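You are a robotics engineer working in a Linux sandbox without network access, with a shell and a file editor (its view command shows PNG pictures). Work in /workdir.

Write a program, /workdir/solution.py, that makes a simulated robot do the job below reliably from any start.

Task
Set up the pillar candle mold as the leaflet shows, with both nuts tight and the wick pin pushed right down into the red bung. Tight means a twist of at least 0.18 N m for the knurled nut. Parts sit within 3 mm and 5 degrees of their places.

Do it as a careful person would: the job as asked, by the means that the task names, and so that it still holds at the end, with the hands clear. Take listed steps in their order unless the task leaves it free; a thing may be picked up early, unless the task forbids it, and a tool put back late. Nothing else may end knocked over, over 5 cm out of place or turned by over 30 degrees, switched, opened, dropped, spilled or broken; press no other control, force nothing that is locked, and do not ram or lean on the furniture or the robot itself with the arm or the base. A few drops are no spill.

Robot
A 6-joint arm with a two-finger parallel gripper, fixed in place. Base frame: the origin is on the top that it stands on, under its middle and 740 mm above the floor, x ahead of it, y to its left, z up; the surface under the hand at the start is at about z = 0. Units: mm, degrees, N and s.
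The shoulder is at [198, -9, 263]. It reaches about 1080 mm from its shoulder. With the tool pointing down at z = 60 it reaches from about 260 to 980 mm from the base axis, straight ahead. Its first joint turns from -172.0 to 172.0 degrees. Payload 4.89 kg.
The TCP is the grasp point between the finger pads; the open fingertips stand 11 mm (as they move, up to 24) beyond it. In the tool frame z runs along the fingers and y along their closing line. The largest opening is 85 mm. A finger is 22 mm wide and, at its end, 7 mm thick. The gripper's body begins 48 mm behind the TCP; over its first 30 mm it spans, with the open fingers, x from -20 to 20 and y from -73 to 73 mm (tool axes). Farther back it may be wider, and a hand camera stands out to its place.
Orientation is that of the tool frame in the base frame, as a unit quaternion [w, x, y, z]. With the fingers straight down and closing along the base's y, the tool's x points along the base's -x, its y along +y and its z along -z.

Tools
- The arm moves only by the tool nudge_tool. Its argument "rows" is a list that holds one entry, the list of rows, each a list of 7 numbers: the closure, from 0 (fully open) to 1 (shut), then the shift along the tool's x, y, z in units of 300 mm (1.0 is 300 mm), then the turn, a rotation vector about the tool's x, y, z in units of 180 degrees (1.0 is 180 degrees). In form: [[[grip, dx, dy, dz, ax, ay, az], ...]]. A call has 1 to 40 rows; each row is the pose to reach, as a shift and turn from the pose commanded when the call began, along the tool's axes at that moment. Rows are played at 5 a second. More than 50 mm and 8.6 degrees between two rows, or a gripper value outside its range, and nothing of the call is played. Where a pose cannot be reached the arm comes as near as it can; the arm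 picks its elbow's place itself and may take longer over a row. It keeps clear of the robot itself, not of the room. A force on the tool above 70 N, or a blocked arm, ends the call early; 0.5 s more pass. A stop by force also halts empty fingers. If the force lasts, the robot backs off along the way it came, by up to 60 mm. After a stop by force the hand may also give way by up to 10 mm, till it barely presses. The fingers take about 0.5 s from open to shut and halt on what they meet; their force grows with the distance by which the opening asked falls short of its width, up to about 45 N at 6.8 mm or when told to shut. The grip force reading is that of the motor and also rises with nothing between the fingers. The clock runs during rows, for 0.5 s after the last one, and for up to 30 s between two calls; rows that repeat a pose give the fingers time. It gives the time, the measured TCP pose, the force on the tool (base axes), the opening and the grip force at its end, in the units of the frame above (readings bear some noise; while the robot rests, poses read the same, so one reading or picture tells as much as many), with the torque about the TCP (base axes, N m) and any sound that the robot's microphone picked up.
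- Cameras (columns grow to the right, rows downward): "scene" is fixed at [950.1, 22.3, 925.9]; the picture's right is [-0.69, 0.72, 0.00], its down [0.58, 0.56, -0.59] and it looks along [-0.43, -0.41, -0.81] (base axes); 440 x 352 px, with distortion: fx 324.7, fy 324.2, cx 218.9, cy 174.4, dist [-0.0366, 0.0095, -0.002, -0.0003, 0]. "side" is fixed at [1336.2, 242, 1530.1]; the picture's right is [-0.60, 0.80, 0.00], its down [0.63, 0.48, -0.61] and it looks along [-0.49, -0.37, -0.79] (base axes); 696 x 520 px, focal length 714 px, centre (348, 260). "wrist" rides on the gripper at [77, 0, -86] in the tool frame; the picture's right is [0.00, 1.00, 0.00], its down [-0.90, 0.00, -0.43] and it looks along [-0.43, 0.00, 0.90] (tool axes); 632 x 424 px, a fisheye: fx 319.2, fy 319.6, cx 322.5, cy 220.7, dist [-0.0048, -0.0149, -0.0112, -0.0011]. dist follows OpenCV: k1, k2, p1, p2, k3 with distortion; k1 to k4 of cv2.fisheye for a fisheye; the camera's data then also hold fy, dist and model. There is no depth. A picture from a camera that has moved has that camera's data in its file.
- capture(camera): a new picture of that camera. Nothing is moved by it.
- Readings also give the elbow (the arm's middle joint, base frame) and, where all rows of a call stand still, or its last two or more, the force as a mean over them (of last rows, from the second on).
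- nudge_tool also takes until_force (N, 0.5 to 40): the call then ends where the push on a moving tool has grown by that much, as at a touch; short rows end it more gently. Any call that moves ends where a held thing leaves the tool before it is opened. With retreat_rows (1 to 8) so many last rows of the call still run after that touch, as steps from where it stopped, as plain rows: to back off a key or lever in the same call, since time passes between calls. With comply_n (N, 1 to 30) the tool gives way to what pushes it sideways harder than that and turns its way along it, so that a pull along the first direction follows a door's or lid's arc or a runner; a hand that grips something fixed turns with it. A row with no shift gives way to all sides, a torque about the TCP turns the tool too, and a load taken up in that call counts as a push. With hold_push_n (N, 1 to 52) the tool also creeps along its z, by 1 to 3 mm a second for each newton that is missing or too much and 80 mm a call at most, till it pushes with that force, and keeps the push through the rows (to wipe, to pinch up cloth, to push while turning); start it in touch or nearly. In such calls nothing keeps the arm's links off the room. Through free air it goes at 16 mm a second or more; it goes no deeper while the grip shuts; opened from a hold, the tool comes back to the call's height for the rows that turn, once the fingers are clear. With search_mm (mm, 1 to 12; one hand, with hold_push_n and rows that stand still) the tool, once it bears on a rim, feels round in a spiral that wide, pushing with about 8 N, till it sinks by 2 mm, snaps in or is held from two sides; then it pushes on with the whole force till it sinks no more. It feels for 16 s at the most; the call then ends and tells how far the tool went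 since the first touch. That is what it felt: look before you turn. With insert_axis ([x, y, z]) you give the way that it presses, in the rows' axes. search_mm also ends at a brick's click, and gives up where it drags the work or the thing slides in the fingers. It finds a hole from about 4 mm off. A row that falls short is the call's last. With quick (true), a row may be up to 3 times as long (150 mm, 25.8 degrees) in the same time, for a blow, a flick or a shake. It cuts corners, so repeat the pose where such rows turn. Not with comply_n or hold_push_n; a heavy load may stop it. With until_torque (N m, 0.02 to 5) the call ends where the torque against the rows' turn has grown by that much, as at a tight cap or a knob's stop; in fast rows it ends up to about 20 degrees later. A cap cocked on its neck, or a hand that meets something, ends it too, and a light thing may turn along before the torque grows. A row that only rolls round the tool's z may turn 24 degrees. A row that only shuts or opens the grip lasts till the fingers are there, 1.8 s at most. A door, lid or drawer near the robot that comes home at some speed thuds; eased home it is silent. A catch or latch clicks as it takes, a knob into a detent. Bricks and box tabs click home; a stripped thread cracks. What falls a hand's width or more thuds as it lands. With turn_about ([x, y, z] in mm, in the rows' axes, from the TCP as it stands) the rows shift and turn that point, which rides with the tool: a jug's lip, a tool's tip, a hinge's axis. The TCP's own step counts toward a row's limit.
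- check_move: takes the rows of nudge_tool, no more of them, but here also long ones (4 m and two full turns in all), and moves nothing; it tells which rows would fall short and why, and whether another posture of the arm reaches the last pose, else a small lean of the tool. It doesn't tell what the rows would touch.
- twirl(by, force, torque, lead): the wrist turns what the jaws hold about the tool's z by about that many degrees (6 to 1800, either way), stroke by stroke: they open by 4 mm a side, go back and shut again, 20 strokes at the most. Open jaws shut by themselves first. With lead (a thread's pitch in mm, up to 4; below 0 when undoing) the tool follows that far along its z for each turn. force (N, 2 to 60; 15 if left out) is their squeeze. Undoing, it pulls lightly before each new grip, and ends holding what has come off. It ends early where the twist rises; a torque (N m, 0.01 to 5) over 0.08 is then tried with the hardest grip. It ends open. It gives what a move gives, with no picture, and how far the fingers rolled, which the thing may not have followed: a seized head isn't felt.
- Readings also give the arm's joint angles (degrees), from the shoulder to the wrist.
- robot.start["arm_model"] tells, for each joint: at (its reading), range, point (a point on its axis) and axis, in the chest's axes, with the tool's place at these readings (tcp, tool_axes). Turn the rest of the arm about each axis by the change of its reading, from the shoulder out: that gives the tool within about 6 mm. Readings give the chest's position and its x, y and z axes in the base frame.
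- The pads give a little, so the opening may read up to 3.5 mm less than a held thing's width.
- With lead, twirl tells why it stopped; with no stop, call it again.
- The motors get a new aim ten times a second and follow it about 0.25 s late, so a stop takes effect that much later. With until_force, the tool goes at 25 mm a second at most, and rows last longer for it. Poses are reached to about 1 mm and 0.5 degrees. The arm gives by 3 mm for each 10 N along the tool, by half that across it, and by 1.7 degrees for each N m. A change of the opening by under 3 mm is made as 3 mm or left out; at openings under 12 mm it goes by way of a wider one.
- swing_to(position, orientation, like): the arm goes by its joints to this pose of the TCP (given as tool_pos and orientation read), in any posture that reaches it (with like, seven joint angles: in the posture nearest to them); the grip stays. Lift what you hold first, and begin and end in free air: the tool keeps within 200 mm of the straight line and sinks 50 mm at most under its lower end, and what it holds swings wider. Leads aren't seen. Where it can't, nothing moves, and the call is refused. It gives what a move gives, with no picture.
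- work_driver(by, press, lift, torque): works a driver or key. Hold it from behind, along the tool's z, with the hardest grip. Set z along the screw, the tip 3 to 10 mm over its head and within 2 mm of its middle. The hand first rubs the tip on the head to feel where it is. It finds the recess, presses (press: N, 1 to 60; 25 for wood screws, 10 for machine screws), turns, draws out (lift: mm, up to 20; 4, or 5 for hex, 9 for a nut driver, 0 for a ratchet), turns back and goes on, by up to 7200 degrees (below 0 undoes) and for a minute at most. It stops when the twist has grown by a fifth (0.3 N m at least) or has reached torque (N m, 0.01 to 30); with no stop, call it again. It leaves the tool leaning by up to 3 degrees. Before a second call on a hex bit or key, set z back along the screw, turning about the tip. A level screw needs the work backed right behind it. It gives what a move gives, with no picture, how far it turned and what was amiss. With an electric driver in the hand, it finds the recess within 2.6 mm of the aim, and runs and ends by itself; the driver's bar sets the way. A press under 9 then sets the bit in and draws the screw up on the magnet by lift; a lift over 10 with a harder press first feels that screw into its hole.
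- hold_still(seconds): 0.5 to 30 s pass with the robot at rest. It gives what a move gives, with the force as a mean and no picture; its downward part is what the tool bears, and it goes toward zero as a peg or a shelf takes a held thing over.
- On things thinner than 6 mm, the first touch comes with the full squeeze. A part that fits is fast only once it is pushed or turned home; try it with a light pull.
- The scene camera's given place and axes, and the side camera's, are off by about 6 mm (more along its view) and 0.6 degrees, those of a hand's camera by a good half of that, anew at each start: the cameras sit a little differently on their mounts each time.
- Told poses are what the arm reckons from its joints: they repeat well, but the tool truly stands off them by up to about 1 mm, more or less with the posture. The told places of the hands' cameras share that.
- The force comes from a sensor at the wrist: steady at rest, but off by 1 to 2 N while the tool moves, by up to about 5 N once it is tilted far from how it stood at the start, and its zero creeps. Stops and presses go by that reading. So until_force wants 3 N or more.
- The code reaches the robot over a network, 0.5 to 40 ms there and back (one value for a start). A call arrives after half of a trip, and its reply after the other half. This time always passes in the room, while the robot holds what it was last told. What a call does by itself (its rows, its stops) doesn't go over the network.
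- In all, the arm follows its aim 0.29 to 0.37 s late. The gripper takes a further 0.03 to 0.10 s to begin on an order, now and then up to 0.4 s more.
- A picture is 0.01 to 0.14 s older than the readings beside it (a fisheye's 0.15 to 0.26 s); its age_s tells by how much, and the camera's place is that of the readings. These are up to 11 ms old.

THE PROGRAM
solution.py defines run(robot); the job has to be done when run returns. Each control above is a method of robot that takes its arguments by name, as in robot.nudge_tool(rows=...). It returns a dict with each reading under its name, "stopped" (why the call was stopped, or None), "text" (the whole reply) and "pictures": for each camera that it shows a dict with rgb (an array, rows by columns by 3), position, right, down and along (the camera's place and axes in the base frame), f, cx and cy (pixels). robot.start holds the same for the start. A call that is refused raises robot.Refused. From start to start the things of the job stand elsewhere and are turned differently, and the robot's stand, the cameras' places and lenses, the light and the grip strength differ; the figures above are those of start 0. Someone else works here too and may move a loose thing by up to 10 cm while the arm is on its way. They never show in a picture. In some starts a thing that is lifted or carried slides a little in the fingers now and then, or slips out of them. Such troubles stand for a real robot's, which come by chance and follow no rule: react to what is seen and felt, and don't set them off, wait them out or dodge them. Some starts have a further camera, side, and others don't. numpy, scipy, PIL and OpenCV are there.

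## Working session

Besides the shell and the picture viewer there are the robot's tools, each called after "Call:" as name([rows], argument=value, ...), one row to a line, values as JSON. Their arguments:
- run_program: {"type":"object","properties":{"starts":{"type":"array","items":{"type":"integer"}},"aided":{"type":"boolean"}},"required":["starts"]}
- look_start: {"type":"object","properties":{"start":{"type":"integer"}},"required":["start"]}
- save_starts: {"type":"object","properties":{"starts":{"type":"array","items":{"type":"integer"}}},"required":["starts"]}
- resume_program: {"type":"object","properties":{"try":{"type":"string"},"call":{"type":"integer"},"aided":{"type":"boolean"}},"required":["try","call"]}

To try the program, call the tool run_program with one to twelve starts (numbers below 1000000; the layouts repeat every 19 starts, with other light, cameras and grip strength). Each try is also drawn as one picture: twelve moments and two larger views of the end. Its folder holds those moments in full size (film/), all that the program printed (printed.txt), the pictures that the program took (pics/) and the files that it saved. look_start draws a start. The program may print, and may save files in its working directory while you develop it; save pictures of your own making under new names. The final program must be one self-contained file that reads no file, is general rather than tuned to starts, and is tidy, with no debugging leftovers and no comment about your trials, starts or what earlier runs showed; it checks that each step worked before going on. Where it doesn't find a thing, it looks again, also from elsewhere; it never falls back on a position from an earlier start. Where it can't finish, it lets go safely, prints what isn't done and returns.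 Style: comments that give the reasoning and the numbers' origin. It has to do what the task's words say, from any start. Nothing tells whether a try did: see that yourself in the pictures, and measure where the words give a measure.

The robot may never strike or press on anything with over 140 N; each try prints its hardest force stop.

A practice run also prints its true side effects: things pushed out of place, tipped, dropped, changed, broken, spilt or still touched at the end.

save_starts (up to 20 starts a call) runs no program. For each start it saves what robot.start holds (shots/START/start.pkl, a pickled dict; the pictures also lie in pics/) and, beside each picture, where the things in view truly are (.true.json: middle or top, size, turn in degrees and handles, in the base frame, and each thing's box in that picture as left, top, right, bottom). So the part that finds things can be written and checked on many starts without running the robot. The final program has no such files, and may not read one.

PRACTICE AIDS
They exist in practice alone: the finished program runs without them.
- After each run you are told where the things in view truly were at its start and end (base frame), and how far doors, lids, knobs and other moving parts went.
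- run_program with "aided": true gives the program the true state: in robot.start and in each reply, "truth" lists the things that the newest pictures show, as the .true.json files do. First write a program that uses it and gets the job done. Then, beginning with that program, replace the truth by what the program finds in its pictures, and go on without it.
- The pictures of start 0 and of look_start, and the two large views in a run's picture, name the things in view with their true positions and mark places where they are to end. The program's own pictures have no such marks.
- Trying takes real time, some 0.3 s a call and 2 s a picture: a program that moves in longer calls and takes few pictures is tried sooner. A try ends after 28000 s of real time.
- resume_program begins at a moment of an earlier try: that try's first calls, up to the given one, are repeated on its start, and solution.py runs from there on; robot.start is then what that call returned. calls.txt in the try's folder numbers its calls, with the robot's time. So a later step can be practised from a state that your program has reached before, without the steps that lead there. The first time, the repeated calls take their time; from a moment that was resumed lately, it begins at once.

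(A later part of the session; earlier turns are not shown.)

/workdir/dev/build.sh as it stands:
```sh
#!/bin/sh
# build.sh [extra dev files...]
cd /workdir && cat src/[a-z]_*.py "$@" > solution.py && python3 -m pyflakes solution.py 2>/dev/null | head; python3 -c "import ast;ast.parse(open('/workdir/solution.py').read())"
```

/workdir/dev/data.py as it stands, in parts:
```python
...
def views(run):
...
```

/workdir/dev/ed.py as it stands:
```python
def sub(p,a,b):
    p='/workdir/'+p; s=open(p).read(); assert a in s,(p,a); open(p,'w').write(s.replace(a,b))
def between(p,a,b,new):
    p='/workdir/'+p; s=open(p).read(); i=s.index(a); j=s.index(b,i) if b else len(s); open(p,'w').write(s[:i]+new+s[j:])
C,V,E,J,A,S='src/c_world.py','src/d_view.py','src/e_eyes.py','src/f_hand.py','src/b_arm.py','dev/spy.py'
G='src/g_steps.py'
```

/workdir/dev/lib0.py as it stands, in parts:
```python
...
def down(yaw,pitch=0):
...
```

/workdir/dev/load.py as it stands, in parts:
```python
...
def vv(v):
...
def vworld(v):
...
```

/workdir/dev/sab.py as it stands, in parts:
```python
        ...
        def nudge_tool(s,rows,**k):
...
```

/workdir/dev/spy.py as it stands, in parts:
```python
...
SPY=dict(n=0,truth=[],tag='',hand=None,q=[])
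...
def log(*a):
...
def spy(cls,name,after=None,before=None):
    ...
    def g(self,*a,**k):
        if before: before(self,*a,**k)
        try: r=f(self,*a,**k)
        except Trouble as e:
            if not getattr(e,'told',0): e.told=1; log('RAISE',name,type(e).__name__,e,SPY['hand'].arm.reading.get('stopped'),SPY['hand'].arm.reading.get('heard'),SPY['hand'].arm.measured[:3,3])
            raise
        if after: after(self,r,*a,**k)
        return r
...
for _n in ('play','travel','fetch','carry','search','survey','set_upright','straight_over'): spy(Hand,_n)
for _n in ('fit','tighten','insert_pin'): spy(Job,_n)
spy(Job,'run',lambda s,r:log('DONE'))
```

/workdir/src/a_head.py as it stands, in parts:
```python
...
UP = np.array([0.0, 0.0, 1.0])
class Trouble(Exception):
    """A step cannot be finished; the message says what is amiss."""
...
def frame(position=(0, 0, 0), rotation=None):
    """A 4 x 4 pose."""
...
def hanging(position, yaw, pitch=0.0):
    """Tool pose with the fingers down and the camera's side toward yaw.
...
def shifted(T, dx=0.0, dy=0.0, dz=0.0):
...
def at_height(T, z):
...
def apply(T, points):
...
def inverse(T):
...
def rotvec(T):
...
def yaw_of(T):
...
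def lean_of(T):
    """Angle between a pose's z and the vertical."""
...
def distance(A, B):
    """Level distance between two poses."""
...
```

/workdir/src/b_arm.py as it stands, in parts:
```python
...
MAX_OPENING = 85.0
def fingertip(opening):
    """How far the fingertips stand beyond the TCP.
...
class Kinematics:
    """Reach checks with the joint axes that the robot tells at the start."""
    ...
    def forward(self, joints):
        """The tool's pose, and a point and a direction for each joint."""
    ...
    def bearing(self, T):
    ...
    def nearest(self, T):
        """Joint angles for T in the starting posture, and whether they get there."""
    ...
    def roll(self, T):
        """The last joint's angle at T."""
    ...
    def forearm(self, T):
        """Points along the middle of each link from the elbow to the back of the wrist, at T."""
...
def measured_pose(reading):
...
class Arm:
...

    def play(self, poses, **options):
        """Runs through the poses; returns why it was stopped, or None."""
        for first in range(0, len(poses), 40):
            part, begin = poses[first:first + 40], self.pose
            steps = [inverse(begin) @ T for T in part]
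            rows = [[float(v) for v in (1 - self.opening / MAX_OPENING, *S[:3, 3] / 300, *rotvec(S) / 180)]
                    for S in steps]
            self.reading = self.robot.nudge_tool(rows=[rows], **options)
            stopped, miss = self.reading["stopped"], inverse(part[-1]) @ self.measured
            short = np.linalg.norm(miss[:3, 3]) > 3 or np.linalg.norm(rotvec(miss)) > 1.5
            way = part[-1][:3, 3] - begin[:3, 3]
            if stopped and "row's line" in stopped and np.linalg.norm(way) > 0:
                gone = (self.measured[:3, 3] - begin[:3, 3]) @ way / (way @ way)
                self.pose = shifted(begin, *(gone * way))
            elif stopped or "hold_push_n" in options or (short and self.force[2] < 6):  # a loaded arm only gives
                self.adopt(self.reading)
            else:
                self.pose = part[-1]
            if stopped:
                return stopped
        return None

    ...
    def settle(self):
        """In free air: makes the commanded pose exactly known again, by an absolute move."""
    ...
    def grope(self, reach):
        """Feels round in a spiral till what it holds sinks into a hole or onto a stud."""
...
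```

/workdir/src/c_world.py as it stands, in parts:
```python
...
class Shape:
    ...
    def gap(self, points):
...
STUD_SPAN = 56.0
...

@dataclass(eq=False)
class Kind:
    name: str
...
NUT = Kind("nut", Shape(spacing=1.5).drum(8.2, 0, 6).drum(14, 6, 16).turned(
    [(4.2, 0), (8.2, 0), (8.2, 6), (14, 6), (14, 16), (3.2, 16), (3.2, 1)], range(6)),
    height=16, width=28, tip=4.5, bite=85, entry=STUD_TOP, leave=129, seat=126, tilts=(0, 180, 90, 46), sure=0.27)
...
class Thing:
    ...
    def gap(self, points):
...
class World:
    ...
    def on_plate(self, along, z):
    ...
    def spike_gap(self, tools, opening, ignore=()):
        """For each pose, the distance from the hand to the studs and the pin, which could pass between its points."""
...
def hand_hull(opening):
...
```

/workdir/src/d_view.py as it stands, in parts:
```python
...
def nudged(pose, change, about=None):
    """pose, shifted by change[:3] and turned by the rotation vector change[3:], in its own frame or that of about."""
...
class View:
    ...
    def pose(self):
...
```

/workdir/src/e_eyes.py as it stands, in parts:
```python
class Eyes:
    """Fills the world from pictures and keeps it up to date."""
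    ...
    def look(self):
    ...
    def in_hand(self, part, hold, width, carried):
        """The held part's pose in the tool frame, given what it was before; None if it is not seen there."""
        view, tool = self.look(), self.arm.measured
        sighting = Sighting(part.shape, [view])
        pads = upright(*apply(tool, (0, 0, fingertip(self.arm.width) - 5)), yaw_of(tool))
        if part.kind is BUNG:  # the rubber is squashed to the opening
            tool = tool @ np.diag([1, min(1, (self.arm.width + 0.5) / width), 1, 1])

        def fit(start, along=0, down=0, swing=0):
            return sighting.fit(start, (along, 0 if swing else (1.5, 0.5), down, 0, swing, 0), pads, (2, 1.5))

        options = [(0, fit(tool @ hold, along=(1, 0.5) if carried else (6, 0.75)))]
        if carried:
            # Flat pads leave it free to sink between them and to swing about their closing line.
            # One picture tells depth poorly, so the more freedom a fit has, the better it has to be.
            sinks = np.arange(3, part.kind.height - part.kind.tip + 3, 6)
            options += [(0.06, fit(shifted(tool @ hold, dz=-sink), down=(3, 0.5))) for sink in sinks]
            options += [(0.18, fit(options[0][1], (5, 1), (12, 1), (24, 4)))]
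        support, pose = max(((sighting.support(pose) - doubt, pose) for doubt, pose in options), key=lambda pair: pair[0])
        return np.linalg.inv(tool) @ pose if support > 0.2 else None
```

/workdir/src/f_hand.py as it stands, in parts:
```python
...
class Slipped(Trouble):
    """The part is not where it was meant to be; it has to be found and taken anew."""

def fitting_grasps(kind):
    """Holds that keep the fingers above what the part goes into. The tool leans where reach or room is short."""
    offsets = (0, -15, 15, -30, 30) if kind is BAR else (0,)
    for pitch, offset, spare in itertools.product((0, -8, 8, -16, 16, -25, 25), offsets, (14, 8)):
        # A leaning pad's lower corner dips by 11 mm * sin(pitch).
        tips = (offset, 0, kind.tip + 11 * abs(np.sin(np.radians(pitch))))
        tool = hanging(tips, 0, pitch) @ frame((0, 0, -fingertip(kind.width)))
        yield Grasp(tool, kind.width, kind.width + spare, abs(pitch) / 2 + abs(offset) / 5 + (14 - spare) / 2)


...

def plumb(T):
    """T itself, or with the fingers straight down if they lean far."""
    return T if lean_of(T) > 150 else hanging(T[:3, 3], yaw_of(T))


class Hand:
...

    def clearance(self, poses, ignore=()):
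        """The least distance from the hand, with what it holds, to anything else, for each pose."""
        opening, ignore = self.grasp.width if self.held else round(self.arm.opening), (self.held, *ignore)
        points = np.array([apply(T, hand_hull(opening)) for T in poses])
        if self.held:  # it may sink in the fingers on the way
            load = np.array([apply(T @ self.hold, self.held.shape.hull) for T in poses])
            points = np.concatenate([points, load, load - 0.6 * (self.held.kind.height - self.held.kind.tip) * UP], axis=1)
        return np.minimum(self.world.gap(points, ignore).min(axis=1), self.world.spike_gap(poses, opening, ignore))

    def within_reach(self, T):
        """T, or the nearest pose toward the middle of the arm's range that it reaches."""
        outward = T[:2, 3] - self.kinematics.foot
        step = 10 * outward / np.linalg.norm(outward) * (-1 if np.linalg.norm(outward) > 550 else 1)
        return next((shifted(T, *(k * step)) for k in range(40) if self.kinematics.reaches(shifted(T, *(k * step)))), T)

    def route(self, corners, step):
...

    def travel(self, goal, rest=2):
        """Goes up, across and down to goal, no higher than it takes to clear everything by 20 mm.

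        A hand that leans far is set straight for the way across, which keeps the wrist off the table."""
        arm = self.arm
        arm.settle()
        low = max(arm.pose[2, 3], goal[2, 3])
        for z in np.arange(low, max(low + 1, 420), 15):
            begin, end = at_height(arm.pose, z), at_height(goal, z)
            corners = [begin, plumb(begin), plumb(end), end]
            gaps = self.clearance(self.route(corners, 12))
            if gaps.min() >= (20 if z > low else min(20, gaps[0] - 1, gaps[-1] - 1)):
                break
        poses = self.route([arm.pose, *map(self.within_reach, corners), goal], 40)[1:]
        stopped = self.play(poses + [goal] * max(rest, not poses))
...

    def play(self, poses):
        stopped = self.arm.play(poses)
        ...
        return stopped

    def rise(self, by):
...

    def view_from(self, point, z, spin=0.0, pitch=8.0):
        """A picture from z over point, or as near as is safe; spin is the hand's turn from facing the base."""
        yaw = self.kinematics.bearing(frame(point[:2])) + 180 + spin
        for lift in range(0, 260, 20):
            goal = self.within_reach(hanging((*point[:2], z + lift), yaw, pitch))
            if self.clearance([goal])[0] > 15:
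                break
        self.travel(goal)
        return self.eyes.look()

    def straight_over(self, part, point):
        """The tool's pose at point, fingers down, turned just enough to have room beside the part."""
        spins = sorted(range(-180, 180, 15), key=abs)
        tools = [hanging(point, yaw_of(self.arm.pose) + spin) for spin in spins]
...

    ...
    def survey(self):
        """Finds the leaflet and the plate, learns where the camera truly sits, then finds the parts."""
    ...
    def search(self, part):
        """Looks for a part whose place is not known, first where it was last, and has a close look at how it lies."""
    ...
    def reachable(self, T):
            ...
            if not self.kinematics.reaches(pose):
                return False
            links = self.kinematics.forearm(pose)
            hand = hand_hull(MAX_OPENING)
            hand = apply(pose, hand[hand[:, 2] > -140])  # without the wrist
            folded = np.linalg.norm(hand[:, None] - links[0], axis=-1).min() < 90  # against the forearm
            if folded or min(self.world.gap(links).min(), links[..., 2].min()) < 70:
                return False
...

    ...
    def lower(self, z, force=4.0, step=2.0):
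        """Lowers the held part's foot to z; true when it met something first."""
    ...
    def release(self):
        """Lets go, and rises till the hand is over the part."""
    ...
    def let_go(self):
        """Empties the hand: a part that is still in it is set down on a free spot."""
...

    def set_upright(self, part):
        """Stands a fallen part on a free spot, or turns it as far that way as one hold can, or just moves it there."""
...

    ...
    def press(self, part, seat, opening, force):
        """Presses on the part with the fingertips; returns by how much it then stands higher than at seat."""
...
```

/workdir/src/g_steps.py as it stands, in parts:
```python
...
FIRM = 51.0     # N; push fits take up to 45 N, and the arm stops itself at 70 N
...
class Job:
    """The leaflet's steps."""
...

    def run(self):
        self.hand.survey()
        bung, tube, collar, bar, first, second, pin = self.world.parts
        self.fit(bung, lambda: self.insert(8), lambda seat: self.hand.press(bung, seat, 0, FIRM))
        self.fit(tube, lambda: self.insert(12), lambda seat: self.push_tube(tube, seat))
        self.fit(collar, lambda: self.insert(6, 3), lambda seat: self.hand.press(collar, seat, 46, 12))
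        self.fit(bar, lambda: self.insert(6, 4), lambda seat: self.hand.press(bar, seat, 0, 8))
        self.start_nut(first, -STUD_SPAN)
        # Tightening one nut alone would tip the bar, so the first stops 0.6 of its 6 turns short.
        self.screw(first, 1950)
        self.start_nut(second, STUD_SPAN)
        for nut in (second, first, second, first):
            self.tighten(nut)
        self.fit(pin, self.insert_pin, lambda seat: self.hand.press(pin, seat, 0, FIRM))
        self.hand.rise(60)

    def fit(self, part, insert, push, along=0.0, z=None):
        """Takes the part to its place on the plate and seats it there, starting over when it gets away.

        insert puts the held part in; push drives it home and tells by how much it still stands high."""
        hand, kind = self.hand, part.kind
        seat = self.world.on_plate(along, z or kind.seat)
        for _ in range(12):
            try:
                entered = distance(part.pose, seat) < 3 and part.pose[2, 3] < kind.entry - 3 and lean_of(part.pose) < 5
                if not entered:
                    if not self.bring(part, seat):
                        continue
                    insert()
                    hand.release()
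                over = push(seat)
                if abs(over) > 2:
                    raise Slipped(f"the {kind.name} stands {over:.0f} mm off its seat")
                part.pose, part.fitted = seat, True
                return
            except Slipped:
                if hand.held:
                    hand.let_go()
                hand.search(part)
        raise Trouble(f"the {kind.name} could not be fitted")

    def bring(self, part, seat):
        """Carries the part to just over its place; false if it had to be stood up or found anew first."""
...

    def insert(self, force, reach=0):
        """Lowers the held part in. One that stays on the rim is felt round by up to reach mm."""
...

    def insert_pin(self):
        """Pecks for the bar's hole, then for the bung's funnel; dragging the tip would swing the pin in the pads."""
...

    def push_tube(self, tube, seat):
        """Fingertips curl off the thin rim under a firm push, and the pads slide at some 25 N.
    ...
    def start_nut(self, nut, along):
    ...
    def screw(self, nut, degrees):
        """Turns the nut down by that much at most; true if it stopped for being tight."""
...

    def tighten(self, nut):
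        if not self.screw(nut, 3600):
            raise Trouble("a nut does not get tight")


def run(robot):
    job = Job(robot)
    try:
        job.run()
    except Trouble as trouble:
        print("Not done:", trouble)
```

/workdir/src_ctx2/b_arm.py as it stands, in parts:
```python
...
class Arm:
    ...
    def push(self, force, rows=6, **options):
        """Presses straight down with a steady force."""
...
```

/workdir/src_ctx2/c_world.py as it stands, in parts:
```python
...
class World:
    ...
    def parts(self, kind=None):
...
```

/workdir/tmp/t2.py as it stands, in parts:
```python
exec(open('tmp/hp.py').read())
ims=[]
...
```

Call:
run_program(starts=[0], aided=true)

```text
start 0: the program ran to its end; ended at 9 s after 500 calls; force stops 0; side effects: none; picture: runs/025_start0/film.png
truly, at the start (base frame, mm): silicone bung middle [733.0, -241.0, 9.0], turned 62.0 degrees; clear mold tube middle [637.0, -203.0, 45.0], turned 74.0 degrees; pouring collar middle [787.0, -344.0, 11.0], turned -18.0 degrees; clamp bar middle [332.0, -263.0, 5.0], turned -173.0 degrees; wick pin middle [401.0, -415.0, 73.0], turned 180.0 degrees; knurled nut middle [483.0, -285.0, 8.0], turned 155.0 degrees; knurled nut middle [339.0, -407.0, 8.0], turned -27.0 degrees; short cream pillar candle middle [33.0, -652.0, 30.0], turned 165.0 degrees; tall cream pillar candle middle [-50.0, -674.0, 40.0], turned -171.0 degrees
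truly, at the end (base frame, mm): silicone bung middle [733.0, -241.0, 9.0], turned 62.0 degrees; clear mold tube middle [637.0, -203.0, 45.0], turned 74.0 degrees; pouring collar middle [787.0, -344.0, 11.0], turned -18.0 degrees; clamp bar middle [332.0, -263.0, 5.0], turned -173.0 degrees; wick pin middle [401.0, -415.0, 73.0], turned 180.0 degrees; knurled nut middle [483.0, -285.0, 8.0], turned 155.0 degrees; knurled nut middle [339.0, -407.0, 8.0], turned -27.0 degrees; short cream pillar candle middle [33.0, -652.0, 30.0], turned 165.0 degrees; tall cream pillar candle middle [-50.0, -674.0, 40.0], turned -171.0 degrees
```

```bash
cd /workdir; cat > tmp/t3.py <<'E'
exec(open('tmp/hp.py').read())
D=pickle.load(open('runs/025_start0/probe.pkl','rb'))
s=pickle.load(open('shots/0/start.pkl','rb')); K=Kinematics(s)
bad=[d for d in D if d[2].get('would fall short')]
print(len(D),len(bad)); print({k:str(v)[:500] for k,v in bad[0][2].items()}); print({k:str(v)[:200] for k,v in [d for d in D if not d[2].get('would fall short')][0][2].items()})
import collections
print(collections.Counter(re.sub(r'[\d.]+','N',str(d[2]['would fall short']))[-110:] for d in bad).most_common(6))
print(K.points,K.axes)
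E
python3 tmp/t3.py
```

```text
500 152
{'stopped': 'None', 'text': 'would fall short: row 9 (row 9: joint 6 at its end (1 is at the shoulder); short by 2.0 mm and 96.0 degrees; another posture of the arm reaches the last pose)', 'would fall short': 'row 9 (row 9: joint 6 at its end (1 is at the shoulder); short by 2.0 mm and 96.0 degrees; another posture of the arm reaches the last pose)', 'truth': "[{'name': 'silicone bung', 'centre': [733.0, -241.0, 9.0], 'size': [56.0, 56.0, 18.0], 'yaw': 62.0, 'tilt': 0, 'foot_top_z': [0.0, 18.0]}, {'name': 'clear mold tube', 'centre': [637.0, -203.0, 45.0], 'size': [54.0, 54.0, 90.0], 'yaw': 74.0, 'tilt': 0, 'foot_top_z': [0.0, 90.0]}, {'name': 'pouring collar', 'centre': [787.0, -344.0, 11.0], 'size': [58.0, 58.0, 22.0], 'yaw': -18.0, 'tilt': 0, 'foot_top_z': [0.0, 22.0]}, {'name': 'clamp bar', 'centre': [332.0, -263.0, 5.0], 'size': [138.0, 22.0, 10."}
{'stopped': 'None', 'text': 'every row is in reach', 'every row is in reach': '', 'truth': "[{'name': 'silicone bung', 'centre': [733.0, -241.0, 9.0], 'size': [56.0, 56.0, 18.0], 'yaw': 62.0, 'tilt': 0, 'foot_top_z': [0.0, 18.0]}, {'name': 'clear mold tube', 'centre': [637.0, -203.0, 45.0], "}
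[('its end (N is at the shoulder); short by N mm and N degrees; another posture of the arm reaches the last pose)', 92), ("rm would meet the robot's body; short by N mm and N degrees; another posture of the arm reaches the last pose)", 16), ('osture reaches the last pose from here; it does with the tool turned by [N, N, N] degrees about the base axes)', 10), ('ture reaches the last pose from here; it does with the tool turned by [-N, N, -N] degrees about the base axes)', 9), ('sture reaches the last pose from here; it does with the tool turned by [N, N, -N] degrees about the base axes)', 8), ("rm would meet the robot's body; short by N mm and N degrees; no clear posture reaches the last pose from here)", 5)]
[[  60.     0.1  262.9]
 [ 197.7   -8.8  262.9]
 [  68.3   19.6  687.5]
 [  43.5 -364.1  611.2]
 [ 170.2 -372.3  611.2]
 [ 163.7 -472.1  511.2]] [[ 0.    0.    1.  ]
 [ 1.   -0.06  0.  ]
 [ 1.   -0.06  0.  ]
 [-1.    0.06  0.  ]
 [ 0.06  1.   -0.  ]
 [ 0.   -0.   -1.  ]]
```

```bash
cd /workdir; cat > tmp/t3.py <<'E'
exec(open('tmp/hp.py').read())
D=pickle.load(open('runs/025_start0/probe.pkl','rb'))
s=pickle.load(open('shots/0/start.pkl','rb')); K=Kinematics(s); print(K.range.T)
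import collections
def why_(d): return d[2].get('would fall short') or ''
print(collections.Counter(re.search(r'row \d+: ([^;(]*)',why_(d))[1] for d in D if why_(d)))
j6=[d for d in D if 'joint 6' in why_(d)]
for d in j6[:6]: print(K.nearest(d[0])[0].round(),round(180-lean_of(d[0])),why_(d)[:110])
print('j6 of fails',np.histogram([K.roll(d[0]) for d in j6],np.arange(-180,181,45))[0],'ok',np.histogram([K.roll(d[0]) for d in D if not why_(d)],np.arange(-180,181,45))[0])
E
python3 tmp/t3.py
```

```text
[[-170.  -95.    2.  -66. -170. -175.]
 [ 170.  112.  164.  273.  170.  175.]]
Counter({'joint 6 at its end ': 96, "the arm would meet the robot's body": 55, 'joint 3 at its end ': 1})
[-99.   6. 132. 135.  73.  81.] 17 row 9 (row 9: joint 6 at its end (1 is at the shoulder); short by 2.0 mm and 96.0 degrees; another posture of 
[-89.  32. 130. 179.  81. 152.] 18 row 9, 10, 11, 12 (row 9: joint 6 at its end (1 is at the shoulder); short by 7.0 mm and 72.0 degrees; another
[-107.   14.  145.  162.   64.   94.] 26 row 9, 10, 11 (row 9: joint 6 at its end (1 is at the shoulder); short by 9.0 mm and 99.0 degrees; no clear po
[-72.  14. 110.  74. 128. 152.] 59 row 8, 9, 10 (row 8: joint 6 at its end (1 is at the shoulder); short by 4.0 mm and 65.0 degrees; another post
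[-73.  38.  50.  41. 116. 158.] 53 row 8, 9, 10 (row 8: joint 6 at its end (1 is at the shoulder); short by 1.0 mm and 56.0 degrees; another post
[-86.   3. 105. 108.  90. 121.] 0 row 8, 9, 10 (row 8: joint 6 at its end (1 is at the shoulder); short by 2.0 mm and 88.0 degrees; another post
j6 of fails [ 0  0  0  0  0  7 44 45] ok [45 44 56 80 76 33 12  2]
```

```bash
cd /workdir; cat > tmp/t3.py <<'E'
exec(open('tmp/hp.py').read())
D=pickle.load(open('runs/025_start0/probe.pkl','rb'))
s=pickle.load(open('shots/0/start.pkl','rb')); K=Kinematics(s)
def why_(d): return d[2].get('would fall short') or ''
R=[]
for d in D:
    w=why_(d)
    if 'joint' in w: continue
    G=d[0]; j=K.nearest(G)[0]; _,P,A=K.forward(j)
    hand=apply(G,hand_hull(70)); links=K.forearm(G); hh=apply(G,hand_hull(70)[hand_hull(70)[:,2]>-140])
    up=np.linspace(P[1],P[2],20); col=np.linspace(P[0]*[1,1,0],P[0],10); sh=np.linspace(P[0],P[1],6)
    dist=lambda a,b:np.linalg.norm(a.reshape(-1,3)[:,None]-b,axis=-1).min()
    rows=[int(x) for x in re.findall(r'\d+',w.split('(')[0])]
    R.append([bool(w),bool(rows) and rows[-1]==d[1],dist(hand,up),dist(links[1:],up),dist(hand,sh),dist(links,sh),dist(hand,col),dist(hh,links[0]),*j[1:5],180-lean_of(G),np.hypot(*(G[:2,3]-K.foot)),G[2,3]])
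R=np.array(R); names='bad last hand-up wrist-up hand-sh wrist-sh hand-col fold j2 j3 j4 j5 lean r z'.split()
ok=R[R[:,0]==0]; bad=R[R[:,1]==1]; print(len(ok),len(bad),int(R[:,0].sum()))
print(names[2:]); print('ok min',ok.min(0)[2:].round()); print('ok 2%',np.percentile(ok,2,0)[2:].round()); print('ok max',ok.max(0)[2:].round())
np.set_printoptions(precision=0)
print(bad[np.argsort(-bad[:,2])][:,2:].round().astype(int))
E
python3 tmp/t3.py
```

```text
348 52 55
['hand-up', 'wrist-up', 'hand-sh', 'wrist-sh', 'hand-col', 'fold', 'j2', 'j3', 'j4', 'j5', 'lean', 'r', 'z']
ok min [ 98. 147.  88. 159. 122.  27. -51.  21.  22.  27.   0. 217.  15.]
ok 2% [178. 186. 176. 202. 186.  54. -37.  33.  43.  40.   0. 241.  21.]
ok max [471. 392. 845. 425. 849. 238.  82. 158. 249. 149.  75. 923. 396.]
[[440 392 831 425 831  67  62  26 103 151  62 896 394]
 [432 392 681 425 676  64  54  75 126 155  65 747 153]
 [396 392 630 425 628  72  59  87 168 149  61 724  70]
 [383 366 390 397 430 225  35 111  92  43  67 498 106]
 [360 320 375 348 378 236  46 125 115  30  74 472  23]
 [357 305 385 331 415 229  -6 129 143  38  55 538 367]
 [354 345 457 374 434  60  55 118 179 156  66 510  31]
 [334 317 411 345 390  63  50 126 180 154  64 465  42]
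 [328 316 328 344 337 220  38 126 110  48  65 407  33]
 [302 356 303 386 365 217  26 115  75  47  73 430 178]
 [283 233 293 253 335 232  -2 144 158  35  56 493 277]
 [275 298 275 323 340 213   5 131 108  54  44 412 187]
 [271 321 272 349 346 236 -17 125  67  30  68 422 391]
 [256 296 256 321 290 193 -38 131 106  62  30 368 391]
 [256 323 232 351 232  65   0 124  66 149  75 281 317]
 [253 362 254 393 322 208   8 112  62  59  64 377 291]
 [252 284 252 308 293 195   3 134 110  69  33 356 154]
 [250 215 278 234 329 223   8 147 223  45  75 521 358]
 [241 314 215 341 215  67   3 127  71 145  73 263 280]
 [241 276 241 300 290 202   5 135 110  64  40 355 145]
 [240 250 339 302 324 109  59 135 246 123  59 492  55]
 [238 232 210 251 199  89  11 144 128 115  37 238  83]
 [236 208 291 254 306 200  62 143 254  59  55 502  47]
 [233 222 325 273 309 144  59 140 252 100  54 495  48]
 [227 206 228 225 278 240 -26 148 120  23  67 431 335]
 [220 355 212 385 214  99 -17 115  60 121  48 216 389]
 [218 163 224 177 269 200 -11 155 186  59  50 443 274]
 [213 188 213 204 238 222  29 151 135  47  59 335  48]
 [210 374 227 406 275 185  -8 107  52  77  49 291 389]
 [210 255 210 277 282 232 -19 139  88  35  62 394 296]
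 [203 213 203 232 225 176  20 147 141  83  27 275  21]
 [203 185 290 244 307 167  51 145 263  81  68 512 155]
 [198 195 198 212 221 215  37 150 134  53  61 302  18]
 [198 304 198 330 234 176 -10 129  86  82  34 278 233]
 [191 258 191 281 253 223 -49 139  93  45  45 354 379]
 [189 131 195 141 227 162  -9 161 205  92  54 394 275]
 [176 141 176 153 202 145  -5 159 154  90   0 271  92]
 [173 143 173 154 185 127  -7 159 149  98   9 244  96]
 [173 140 191 151 166  64  44 159 195 157  67 243 101]
 [165 347 170 378 244 193 -13 118  54  71  53 274 357]
 [165 264 165 287 198 161  -4 138 101  93  32 242 158]
 [156 292 156 317 225 192 -41 132  81  71  21 274 335]
 [153 225 153 244 201 192   5 145 108  71  45 263 109]
 [145 302 145 328 212 188 -25 130  76  74  33 265 296]
 [141 132 141 143 196 217 -20 160 127  51  41 329 154]
 [141 322 141 350 214 189  13 125  64  74  74 260 227]
 [129 154 208 202 185  51  74 152 264 136  57 312  37]
 [118 275 120 299 219 208 -59 136  59  59  36 266 346]
 [105 153 105 166 183 186 -57 157 107  65  26 282 220]
 [ 95 209  95 228 168 191 -24 148  91  72  37 236 185]
 [ 93 290  93 314 181 189 -50 132  67  74  23 224 337]
 [ 80 146  78 159 129 159 -54 158 118  83  15 252 208]]
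```

```bash
cd /workdir; for k in bung tube collar bar nut pin; do echo $k; grep -h " lower $k" runs/02[124]*/log.txt $( [ $k = pin -o $k = nut ] && echo runs/020*/log.txt) | awk '{printf "%s%s ", substr($4,1,1), $6}' | cut -c1-700; echo; done; grep -h "in_hand" runs/020*/log.txt | awk '{print $3}' | sort | uniq -c; grep -h "RAISE" runs/019*/log.txt runs/020*/log.txt | cut -c1-200
```

```text
bung
F13.05 F10.15 F10.55 F10.41 F10.34 F12.16 F12.94 F12.14 T14.13 

tube
T17.19 T19.39 T18.49 T29.14 T17.75 F15.46 T20.06 T18.35 

collar
F94.26 F94.75 F94.12 F94.81 F94.32 

bar
F116.79 F116.16 

nut
T131.77 T131.87 T132.06 T131.77 T137.48 T132.27 T132.27 T131.77 T132.17 T132.07 T131.51 T132.17 T132.17 T132.13 T131.96 T131.87 T140.06 T132.27 T132.07 T132.07 T131.56 T132.27 T132.07 

pin
F15.97 F18.16 T22.86 F17.96 F15.57 F17.37 F14.46 F15.36 F15.96 

     33 bar
     37 bung
     33 collar
     59 nut
     36 pin
     36 tube
 101 RAISE fetch Slipped the tube is not where it was None None [ 563.7 -408.9  128.9]
 101 RAISE travel Slipped the tube was lost on the way stopped in row 8: the held thing left the tool; the commanded pose is now the measured one thud [ 633.4 -435.6  228.9]
 264 RAISE travel Slipped the nut was lost on the way stopped in row 10: the held thing left the tool; the commanded pose is now the measured one thud [ 389.5 -265.   182.6]
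 322 RAISE confirm Slipped the nut stands -4 mm off its seat None None [ 656.2 -333.2  187.7]
 436 RAISE search Trouble the nut was not found None None [ 599.7 -433.4  260.1]
 233 RAISE travel Slipped the nut was lost on the way stopped in row 8: the held thing left the tool; the commanded pose is now the measured one thud [ 274.3 -368.3  183.3]
  92 RAISE fetch Slipped the tube is not where it was None None [ 514.2 -216.9  184.6]
 239 RAISE fetch Slipped the nut is not where it was None None [ 278.9 -354.    60.3]
 262 RAISE fetch Slipped the nut is not where it was None None [ 279.  -354.4   60.3]
 285 RAISE fetch Slipped the nut is not where it was None None [ 279.4 -354.1   60.2]
 308 RAISE fetch Slipped the nut is not where it was None None [ 279.4 -354.3   60.5]
 325 RAISE fit Trouble the nut could not be fitted None None [ 279.1 -354.1  259.5]
  49 RAISE fetch Slipped the bung is not where it was None None [ 740.5 -335.2   58.6]
 129 RAISE carry Slipped the tube slipped out None None [ 500.5 -334.   229.2]
 184 RAISE fetch Slipped the tube is not where it was None None [ 503.5 -356.   184.1]
 241 RAISE fetch Slipped the tube is not where it was None None [ 504.3 -357.8  184.6]
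 298 RAISE fetch Slipped the tube is not where it was None None [ 504.3 -356.5  184.5]
 355 RAISE fetch Slipped the tube is not where it was None None [ 504.2 -356.8  184.6]
 408 RAISE fit Trouble the tube could not be fitted None None [ 500.4 -134.6  260.3]
  54 RAISE travel Slipped the bung was lost on the way stopped in row 5: the held thing left the tool; the commanded pose is now the measured one None [ 796.8 -178.3  156.4]
```

```bash
cd /workdir; grep -h " twirl" runs/020_start40[1235]/log.txt | cut -c1-190 | head -9; grep -h " twirl" runs/019*/log.txt runs/020*/log.txt | cut -d' ' -f5- | sed 's/[0-9.]\+ degrees/N/' | sort | uniq -c | sort -rn | head; cat tmp/ih.py; cat runs/020_start401/printed.txt | head -20
```

```text
 300 twirl 1070.00 None 
 360 twirl 880.00 None 
 458 twirl 1070.00 None 
 519 twirl 900.00 None 
 554 twirl 243.00 the twist at the wrist rose to the torque asked for 
 576 twirl 116.00 the twist at the wrist rose to the torque asked for 
 597 twirl 35.00 the twist at the wrist rose to the torque asked for 
 615 twirl 15.00 the twist at the wrist rose to the torque asked for 
 312 twirl 1060.00 None 
     52 the twist at the wrist rose to the torque asked for 
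     52 None 
exec(open('dev/load.py').read())
# in-hand fits on saved views: as they were, and with made-up slides
class FakeArm: pass
def eyes_for(v):
    e=Eyes.__new__(Eyes); e.arm=FakeArm(); e.arm.measured=measured_pose(v['arm']); e.arm.width=v['arm']['grip_width']; w=vv(v); e.look=lambda:w; e.world=vworld(v); e.outline=v['outline']; return e
if __name__=='__main__' and len(sys.argv)>1:
  res={}
  for run in sorted(sum((glob.glob('runs/'+p) for p in sys.argv[1:]),[])):
    hold=None
    for v in views(run[5:]):
        if v['tag'].endswith('in_hand'):
            e=eyes_for(v); part=e.world.parts[v['held']]
            if 'fetch' in v['tag']: hold=e.in_hand(part,v['hold'],False); n=0; continue
            n+=1
            if hold is None or n!=1: continue
            pads=frame((0,0,fingertip(e.arm.width)-5)); row=[]
            for ch in ((0,0,0,0,0,0),(0,0,-3,0,0,0),(2,0,-6,0,0,0),(0,0,0,0,8,0),(0,0,-2,0,-15,0)):
                h=e.in_hand(part,nudged(hold,ch,pads),True)
                row.append((np.nan,)*3 if h is None else (*(h[:3,3]-hold[:3,3])[[0,2]],rotvec(h@inverse(hold))[1]))
            res.setdefault(part.kind.name,[]).append(row)
  for k,r in res.items():
    r=np.abs(np.array(r)); print(k,len(r),'median',*np.round(np.median(r,0),1),'max',*np.round(r.max(0),1))
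```

```bash
cd /workdir; cp -r src src_ctx4; python3 - <<'E'
exec(open('dev/ed.py').read())
# --- arm: rows, admits
between(A,'''    def play(self, poses, **options):''','''            stopped, miss =''','''    def rows(self, poses):
        steps = [inverse(self.pose) @ T for T in poses]
        return np.array([(1 - self.opening / MAX_OPENING, *S[:3, 3] / 300, *rotvec(S) / 180) for S in steps])

    def admits(self, poses):
        """Whether the robot's own check, which knows its body, lets it go through the poses."""
        rows = self.rows(poses[::-(len(poses) // 40 + 1)][::-1])
        for before, row in zip(rows, rows[1:]):
            if row[4:] @ before[4:] < -0.25:  # past half a turn, the rotation vector has to keep its sense
                row[4:] *= 1 - 2 / np.linalg.norm(row[4:])
        try:
            return "would fall short" not in self.robot.check_move(rows=[rows.tolist()])
        except self.robot.Refused:
            return False

    def play(self, poses, **options):
        """Runs through the poses; returns why it was stopped, or None."""
        for first in range(0, len(poses), 40):
            part, begin = poses[first:first + 40], self.pose
            self.reading = self.robot.nudge_tool(rows=[self.rows(part).tolist()], **options)
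''')
# --- hand: ways
sub(J,'''def plumb(T):
    """T itself, or with the fingers straight down if they lean far."""
    return T if lean_of(T) > 150 else hanging(T[:3, 3], yaw_of(T))
''','''def plumb(T):
    """T with the fingers straight down."""
    return hanging(T[:3, 3], yaw_of(T))
''')
between(J,'''    def clearance(self''','''    def within_reach''','''    def clearance(self, poses, ignore=(), table=False):
        """The least distance from the hand, with what it holds, to any other thing, for each pose."""
        opening, ignore = self.grasp.width if self.held else round(self.arm.opening), (self.held, *ignore)
        points = np.array([apply(T, hand_hull(opening)) for T in poses])
        if self.held:  # it may sink in the fingers on the way
            load = np.array([apply(T @ self.hold, self.held.shape.hull) for T in poses])
            sink = 0.6 * (self.held.kind.height - self.held.kind.tip)
            points = np.concatenate([points, load, load - sink * UP], axis=1)
        gaps = np.minimum(self.world.gap(points, ignore), points[..., 2] if table else np.inf)
        return np.minimum(gaps.min(axis=1), self.world.spike_gap(poses, opening, ignore))

''')
between(J,'''    def travel(self''','''    def play(self''','''    def way_out(self, T):
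        """T and, if the hand leans far, the corners over it at which there is room to set it straight."""
        for z in np.arange(T[2, 3], CEILING, 15) if lean_of(T) < 150 else ():
            corners = [at_height(T, z), plumb(at_height(T, z))]
            if self.clearance(self.route(corners, 12), table=True).min() >= 20:
                return [T, *corners]
        return [T]

    def travel(self, goal, rest=2):
        """Goes up, across and down to goal, no higher than it takes to clear everything by 20 mm."""
        arm = self.arm
        arm.settle()
        near = distance(arm.pose, goal) < 25 and np.linalg.norm(rotvec(inverse(arm.pose) @ goal)) < 10
        out, back = ([T] if near else self.way_out(T) for T in (arm.pose, goal))
        low = max(out[-1][2, 3], back[-1][2, 3])
        for z in np.arange(low, max(low + 1, CEILING), 15):
            corners = [at_height(out[-1], z), at_height(back[-1], z)]
            gaps = self.clearance(self.route(corners, 12), table=True)
            if gaps.min() >= (min(20, gaps[0] - 1, gaps[-1] - 1) if near else 20):
                break
        poses = self.route([*out, *map(self.within_reach, corners), *back[::-1]], 40)[1:]
        stopped = self.play(poses + [goal] * max(rest, not poses))
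        if stopped or np.linalg.norm(arm.pose[:3, 3] - goal[:3, 3]) > 3:
            raise Blocked(f"the arm did not get to {np.round(goal[:3, 3])}")

''')
sub(J,'''

def fitting_grasps(''','''

class Blocked(Slipped):
    """The arm did not get through; a new look and a new plan may find another way."""


def fitting_grasps(''')
sub(J,'''@dataclass
class Grasp:''','''CEILING = 420.0  # the TCP's height from which even the pin clears the leaflet


@dataclass
class Grasp:''')
between(J,'''    def view_from(self''','''    def straight_over''','''    def view_from(self, point, z, spin=0.0, pitch=8.0):
        """A picture from z over point, or as near as is safe; spin is the hand's turn from facing the base."""
        outward = point[:2] - self.kinematics.foot
        # Within 330 mm of the first joint's axis, a raised hand may meet the shoulder.
        spot = self.kinematics.foot + outward * max(1, 330 / np.linalg.norm(outward))
        for lift in range(0, 260, 20):
            goal = self.within_reach(hanging((*spot, z + lift), self.kinematics.bearing(frame(spot)) + 180 + spin, pitch))
            if self.clearance([goal])[0] > 15:
                break
        self.travel(goal)
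        return self.eyes.look()

''')
sub(J,'''                return False
        return True

    def free_places''','''                return False
        above = shifted(T, dz=100)
        corners = [self.arm.pose, plumb(self.arm.pose), plumb(above), above, T]
        return self.arm.admits(self.route(corners, 40))

    def free_places''')
sub(J,'''    def set_upright(self''','''    def withdraw(self):
        """Ends with an empty hand, clear of the work."""
        if self.held:
            self.let_go()
        self.rise(60)

    def set_upright(self''')
# --- eyes: small swing
sub(E,'''            options += [(0.18, fit(options[0][1], (5, 1), (12, 1), (24, 4)))]
''','''            options += [(0.08, fit(options[0][1], (2, 1), 0, (5, 1))), (0.18, fit(options[0][1], (5, 1), (12, 1), (24, 4)))]
''')
E
cat > tmp/ih.py <<'E'
exec(open('dev/load.py').read())
class FakeArm: pass
def eyes_for(v):
    e=Eyes.__new__(Eyes); e.arm=FakeArm(); e.arm.measured=measured_pose(v['arm']); e.arm.width=v['arm']['grip_width']; w=vv(v); e.look=lambda:w; e.world=vworld(v); e.outline=v['outline']; return e
if __name__=='__main__' and len(sys.argv)>1:
  res={}
  for run in sorted(sum((glob.glob('runs/'+p) for p in sys.argv[1:]),[])):
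    hold=None
    for v in views(run[5:]):
        if v['tag'].endswith('in_hand'):
            e=eyes_for(v); part=e.world.parts[v['held']]; W=part.kind.width
            if 'fetch' in v['tag']: hold=e.in_hand(part,v['hold'],W,False); n=0; continue
            n+=1
            if hold is None or n!=1: continue
            pads=frame((0,0,fingertip(e.arm.width)-5)); row=[]
            for ch in ((0,0,0,0,0,0),(0,0,-4,0,0,0),(0,0,0,0,3,0),(0,0,-2,0,-12,0)):
                h=e.in_hand(part,nudged(hold,ch,pads),W,True)
                row.append((np.nan,)*3 if h is None else (*(h[:3,3]-hold[:3,3])[[0,2]],rotvec(h@inverse(hold))[1]))
            if np.nanmax(np.abs(row[0]))>1.5: print(run,part.kind.name,np.round(row[0],1))
            res.setdefault(part.kind.name,[]).append(row)
  for k,r in res.items():
    r=np.abs(np.array(r)); print(k,len(r),'median',*np.round(np.median(r,0),1),'max',*np.round(r.max(0),1))
E
time python3 tmp/ih.py '020*' '019*'
```

```text
runs/019_start0 nut [ 0.6 -0.1  2.9]
runs/019_start4 nut [-0.6  0.2  2.4]
runs/020_start400 bar [ 0.   1.6 -0. ]
runs/020_start400 nut [ -7.3   4.3 -26.8]
runs/020_start403 nut [ 0.7 -0.   4.7]
runs/020_start403 nut [ 0.5 -0.   3.7]
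runs/020_start405 collar [ 1.8 -0.   0. ]
runs/020_start405 nut [0.1 0.  3.8]
runs/020_start405 nut [ 2.  -0.6  2.4]
runs/020_start406 nut [0.  3.1 0. ]
runs/020_start407 bar [0.  2.5 0. ]
runs/020_start409 nut [ 0.9 -0.1  4.3]
runs/020_start409 nut [-0.3  0.1  3.3]
runs/020_start410 tube [-0.1 27.7 -0. ]
bung 16 median [0.4 0.  0. ] [0.  0.7 0. ] [0.7 0.  3. ] [0.8 0.7 0.3] max [1.1 0.  0. ] [0.  1.5 0. ] [1.5 0.1 3. ] [ 2.9  4.2 12. ]
tube 16 median [0.2 0.  0. ] [0.  0.6 0. ] [1.4 0.1 3. ] [nan nan nan] max [ 0.7 27.7  0. ] [ 1.2 27.7  0. ] [ 3. 29.  3.] [nan nan nan]
collar 15 median [0.2 0.  0. ] [0.  0.3 0. ] [0.3 0.  0.4] [0.3 0.6 0.1] max [1.8 0.  0. ] [0.  1.7 0. ] [1.8 0.1 0.8] [0.8 1.3 0.5]
bar 15 median [0.1 0.  0. ] [0.  0.2 0. ] [0.2 0.  0.4] [0.3 0.4 0.1] max [0.9 2.5 0. ] [0.9 2.5 0. ] [1.  1.6 3. ] [1.  2.9 3.9]
nut 27 median [0.3 0.  0. ] [0.  0.6 0. ] [0.4 0.  3. ] [1.  2.  3.5] max [ 7.3  4.3 26.8] [ 7.   4.9 28.7] [3.4 0.5 6.9] [ 3.3  5.  18.7]
pin 13 median [0.5 0.  0. ] [0.  0.6 0. ] [6.7 0.2 3. ] [7.  2.2 3.8] max [1.1 0.  0. ] [2. 4. 0.] [7.5 0.2 3. ] [24.9  5.6 12. ]
real	1m7.207s
user	1m43.591s
sys	0m0.919s
```

```bash
cd /workdir; python3 - <<'E'
exec(open('dev/ed.py').read())
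sub(E,"[(0.08, fit(options[0][1], (2, 1), 0, (5, 1))), (0.18,","[(0.18,")
between(G,'''    def run(self):''','''    def bring(self''','''    def run(self):
        hand = self.hand
        hand.survey()
        bung, tube, collar, bar, first, second, pin = self.world.parts
        self.fit(bung, lambda: self.insert(8, 3), lambda seat: hand.press(bung, seat, 0, FIRM))
        self.fit(tube, lambda: self.insert(12, 4), lambda seat: self.push_tube(tube, seat))
        self.fit(collar, lambda: self.insert(6, 3), lambda seat: hand.press(collar, seat, 46, 12))
        self.fit(bar, lambda: self.insert(6, 4), lambda seat: hand.press(bar, seat, 0, 8))
        self.start_nut(first, -STUD_SPAN)
        # Tightening one nut alone would tip the bar, so the first stops 0.6 of its 6 turns short.
        self.screw(first, 1950)
        self.start_nut(second, STUD_SPAN)
        # Each nut's pull eases the other's, so both are gone over twice.
        for nut in (second, first, second, first):
            self.tighten(nut)
        self.fit(pin, self.insert_pin, lambda seat: hand.press(pin, seat, 0, FIRM))

    def fit(self, part, insert, push, along=0.0, z=None):
        """Takes the part to its place on the plate and seats it there, starting over when it gets away.

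        insert puts the held part in; push drives it home and tells by how much it still stands high."""
        hand, kind = self.hand, part.kind
        seat = self.world.on_plate(along, z or kind.seat)
        for _ in range(12):
            try:
                entered = distance(part.pose, seat) < 3 and part.pose[2, 3] < kind.entry - 3 and lean_of(part.pose) < 5
                if not entered:
                    if not self.bring(part, seat):
                        continue
                    insert()
                    hand.release()
                over = push(seat)
                if abs(over) > 2:
                    raise Slipped(f"the {kind.name} stands {over:.0f} mm off its seat")
                part.pose, part.fitted = seat, True
                return
            except Slipped:
                if hand.held:
                    hand.let_go()
                hand.search(part)
        raise Trouble(f"the {kind.name} could not be fitted")

''')
between(G,'''    def insert(self''','''    def insert_pin''','''    def insert(self, force, reach):
        """Lowers the held part in. One that stays on the rim is felt round by up to reach mm."""
        hand, kind = self.hand, self.hand.held.kind

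        def on_rim():
            return hand.lower(kind.leave - 1, force) and hand.foot > kind.entry - 2.5

        if on_rim():
            self.arm.grope(reach)
            if on_rim():
                hand.rise(25)
                raise Slipped(f"the {kind.name} does not go in")

''')
between(G,'''    def tighten(self''',None,'''    def tighten(self, nut):
        """The twist has to rise with the nut down on the bar, and not before, as on a crossed thread."""
        if not self.screw(nut, 3600):
            raise Trouble("a nut does not get tight")
        nut.pose = at_height(nut.pose, NUT.seat)
        if self.hand.press(nut, nut.pose, 0, 0) > 2.5:
            raise Trouble("a nut is stuck above the bar")


def run(robot):
    job = Job(robot)
    try:
        job.run()
    except (Trouble, robot.Refused) as trouble:
        missing = ", ".join(part.kind.name for part in job.world.parts if not part.fitted)
        print(f"Not done: {trouble}. Still to be fitted: {missing}.")
    with contextlib.suppress(Trouble, robot.Refused):
        job.hand.withdraw()
''')
sub(S,"for _n in ('fit','tighten','insert_pin')","spy(Arm,'admits',lambda s,r,p:r or log('!refused',p[-1][:3,3],round(180-lean_of(p[-1]))))\nfor _n in ('fit','tighten','insert_pin','insert')")
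sub(S,"SPY['hand'].arm.reading.get('stopped'),","(SPY['hand'].arm.reading.get('stopped') or SPY['hand'].arm.reading.get('text','').partition('short')[2])[:110],")
E
dev/build.sh dev/spy.py
```

```text
(no output)
```

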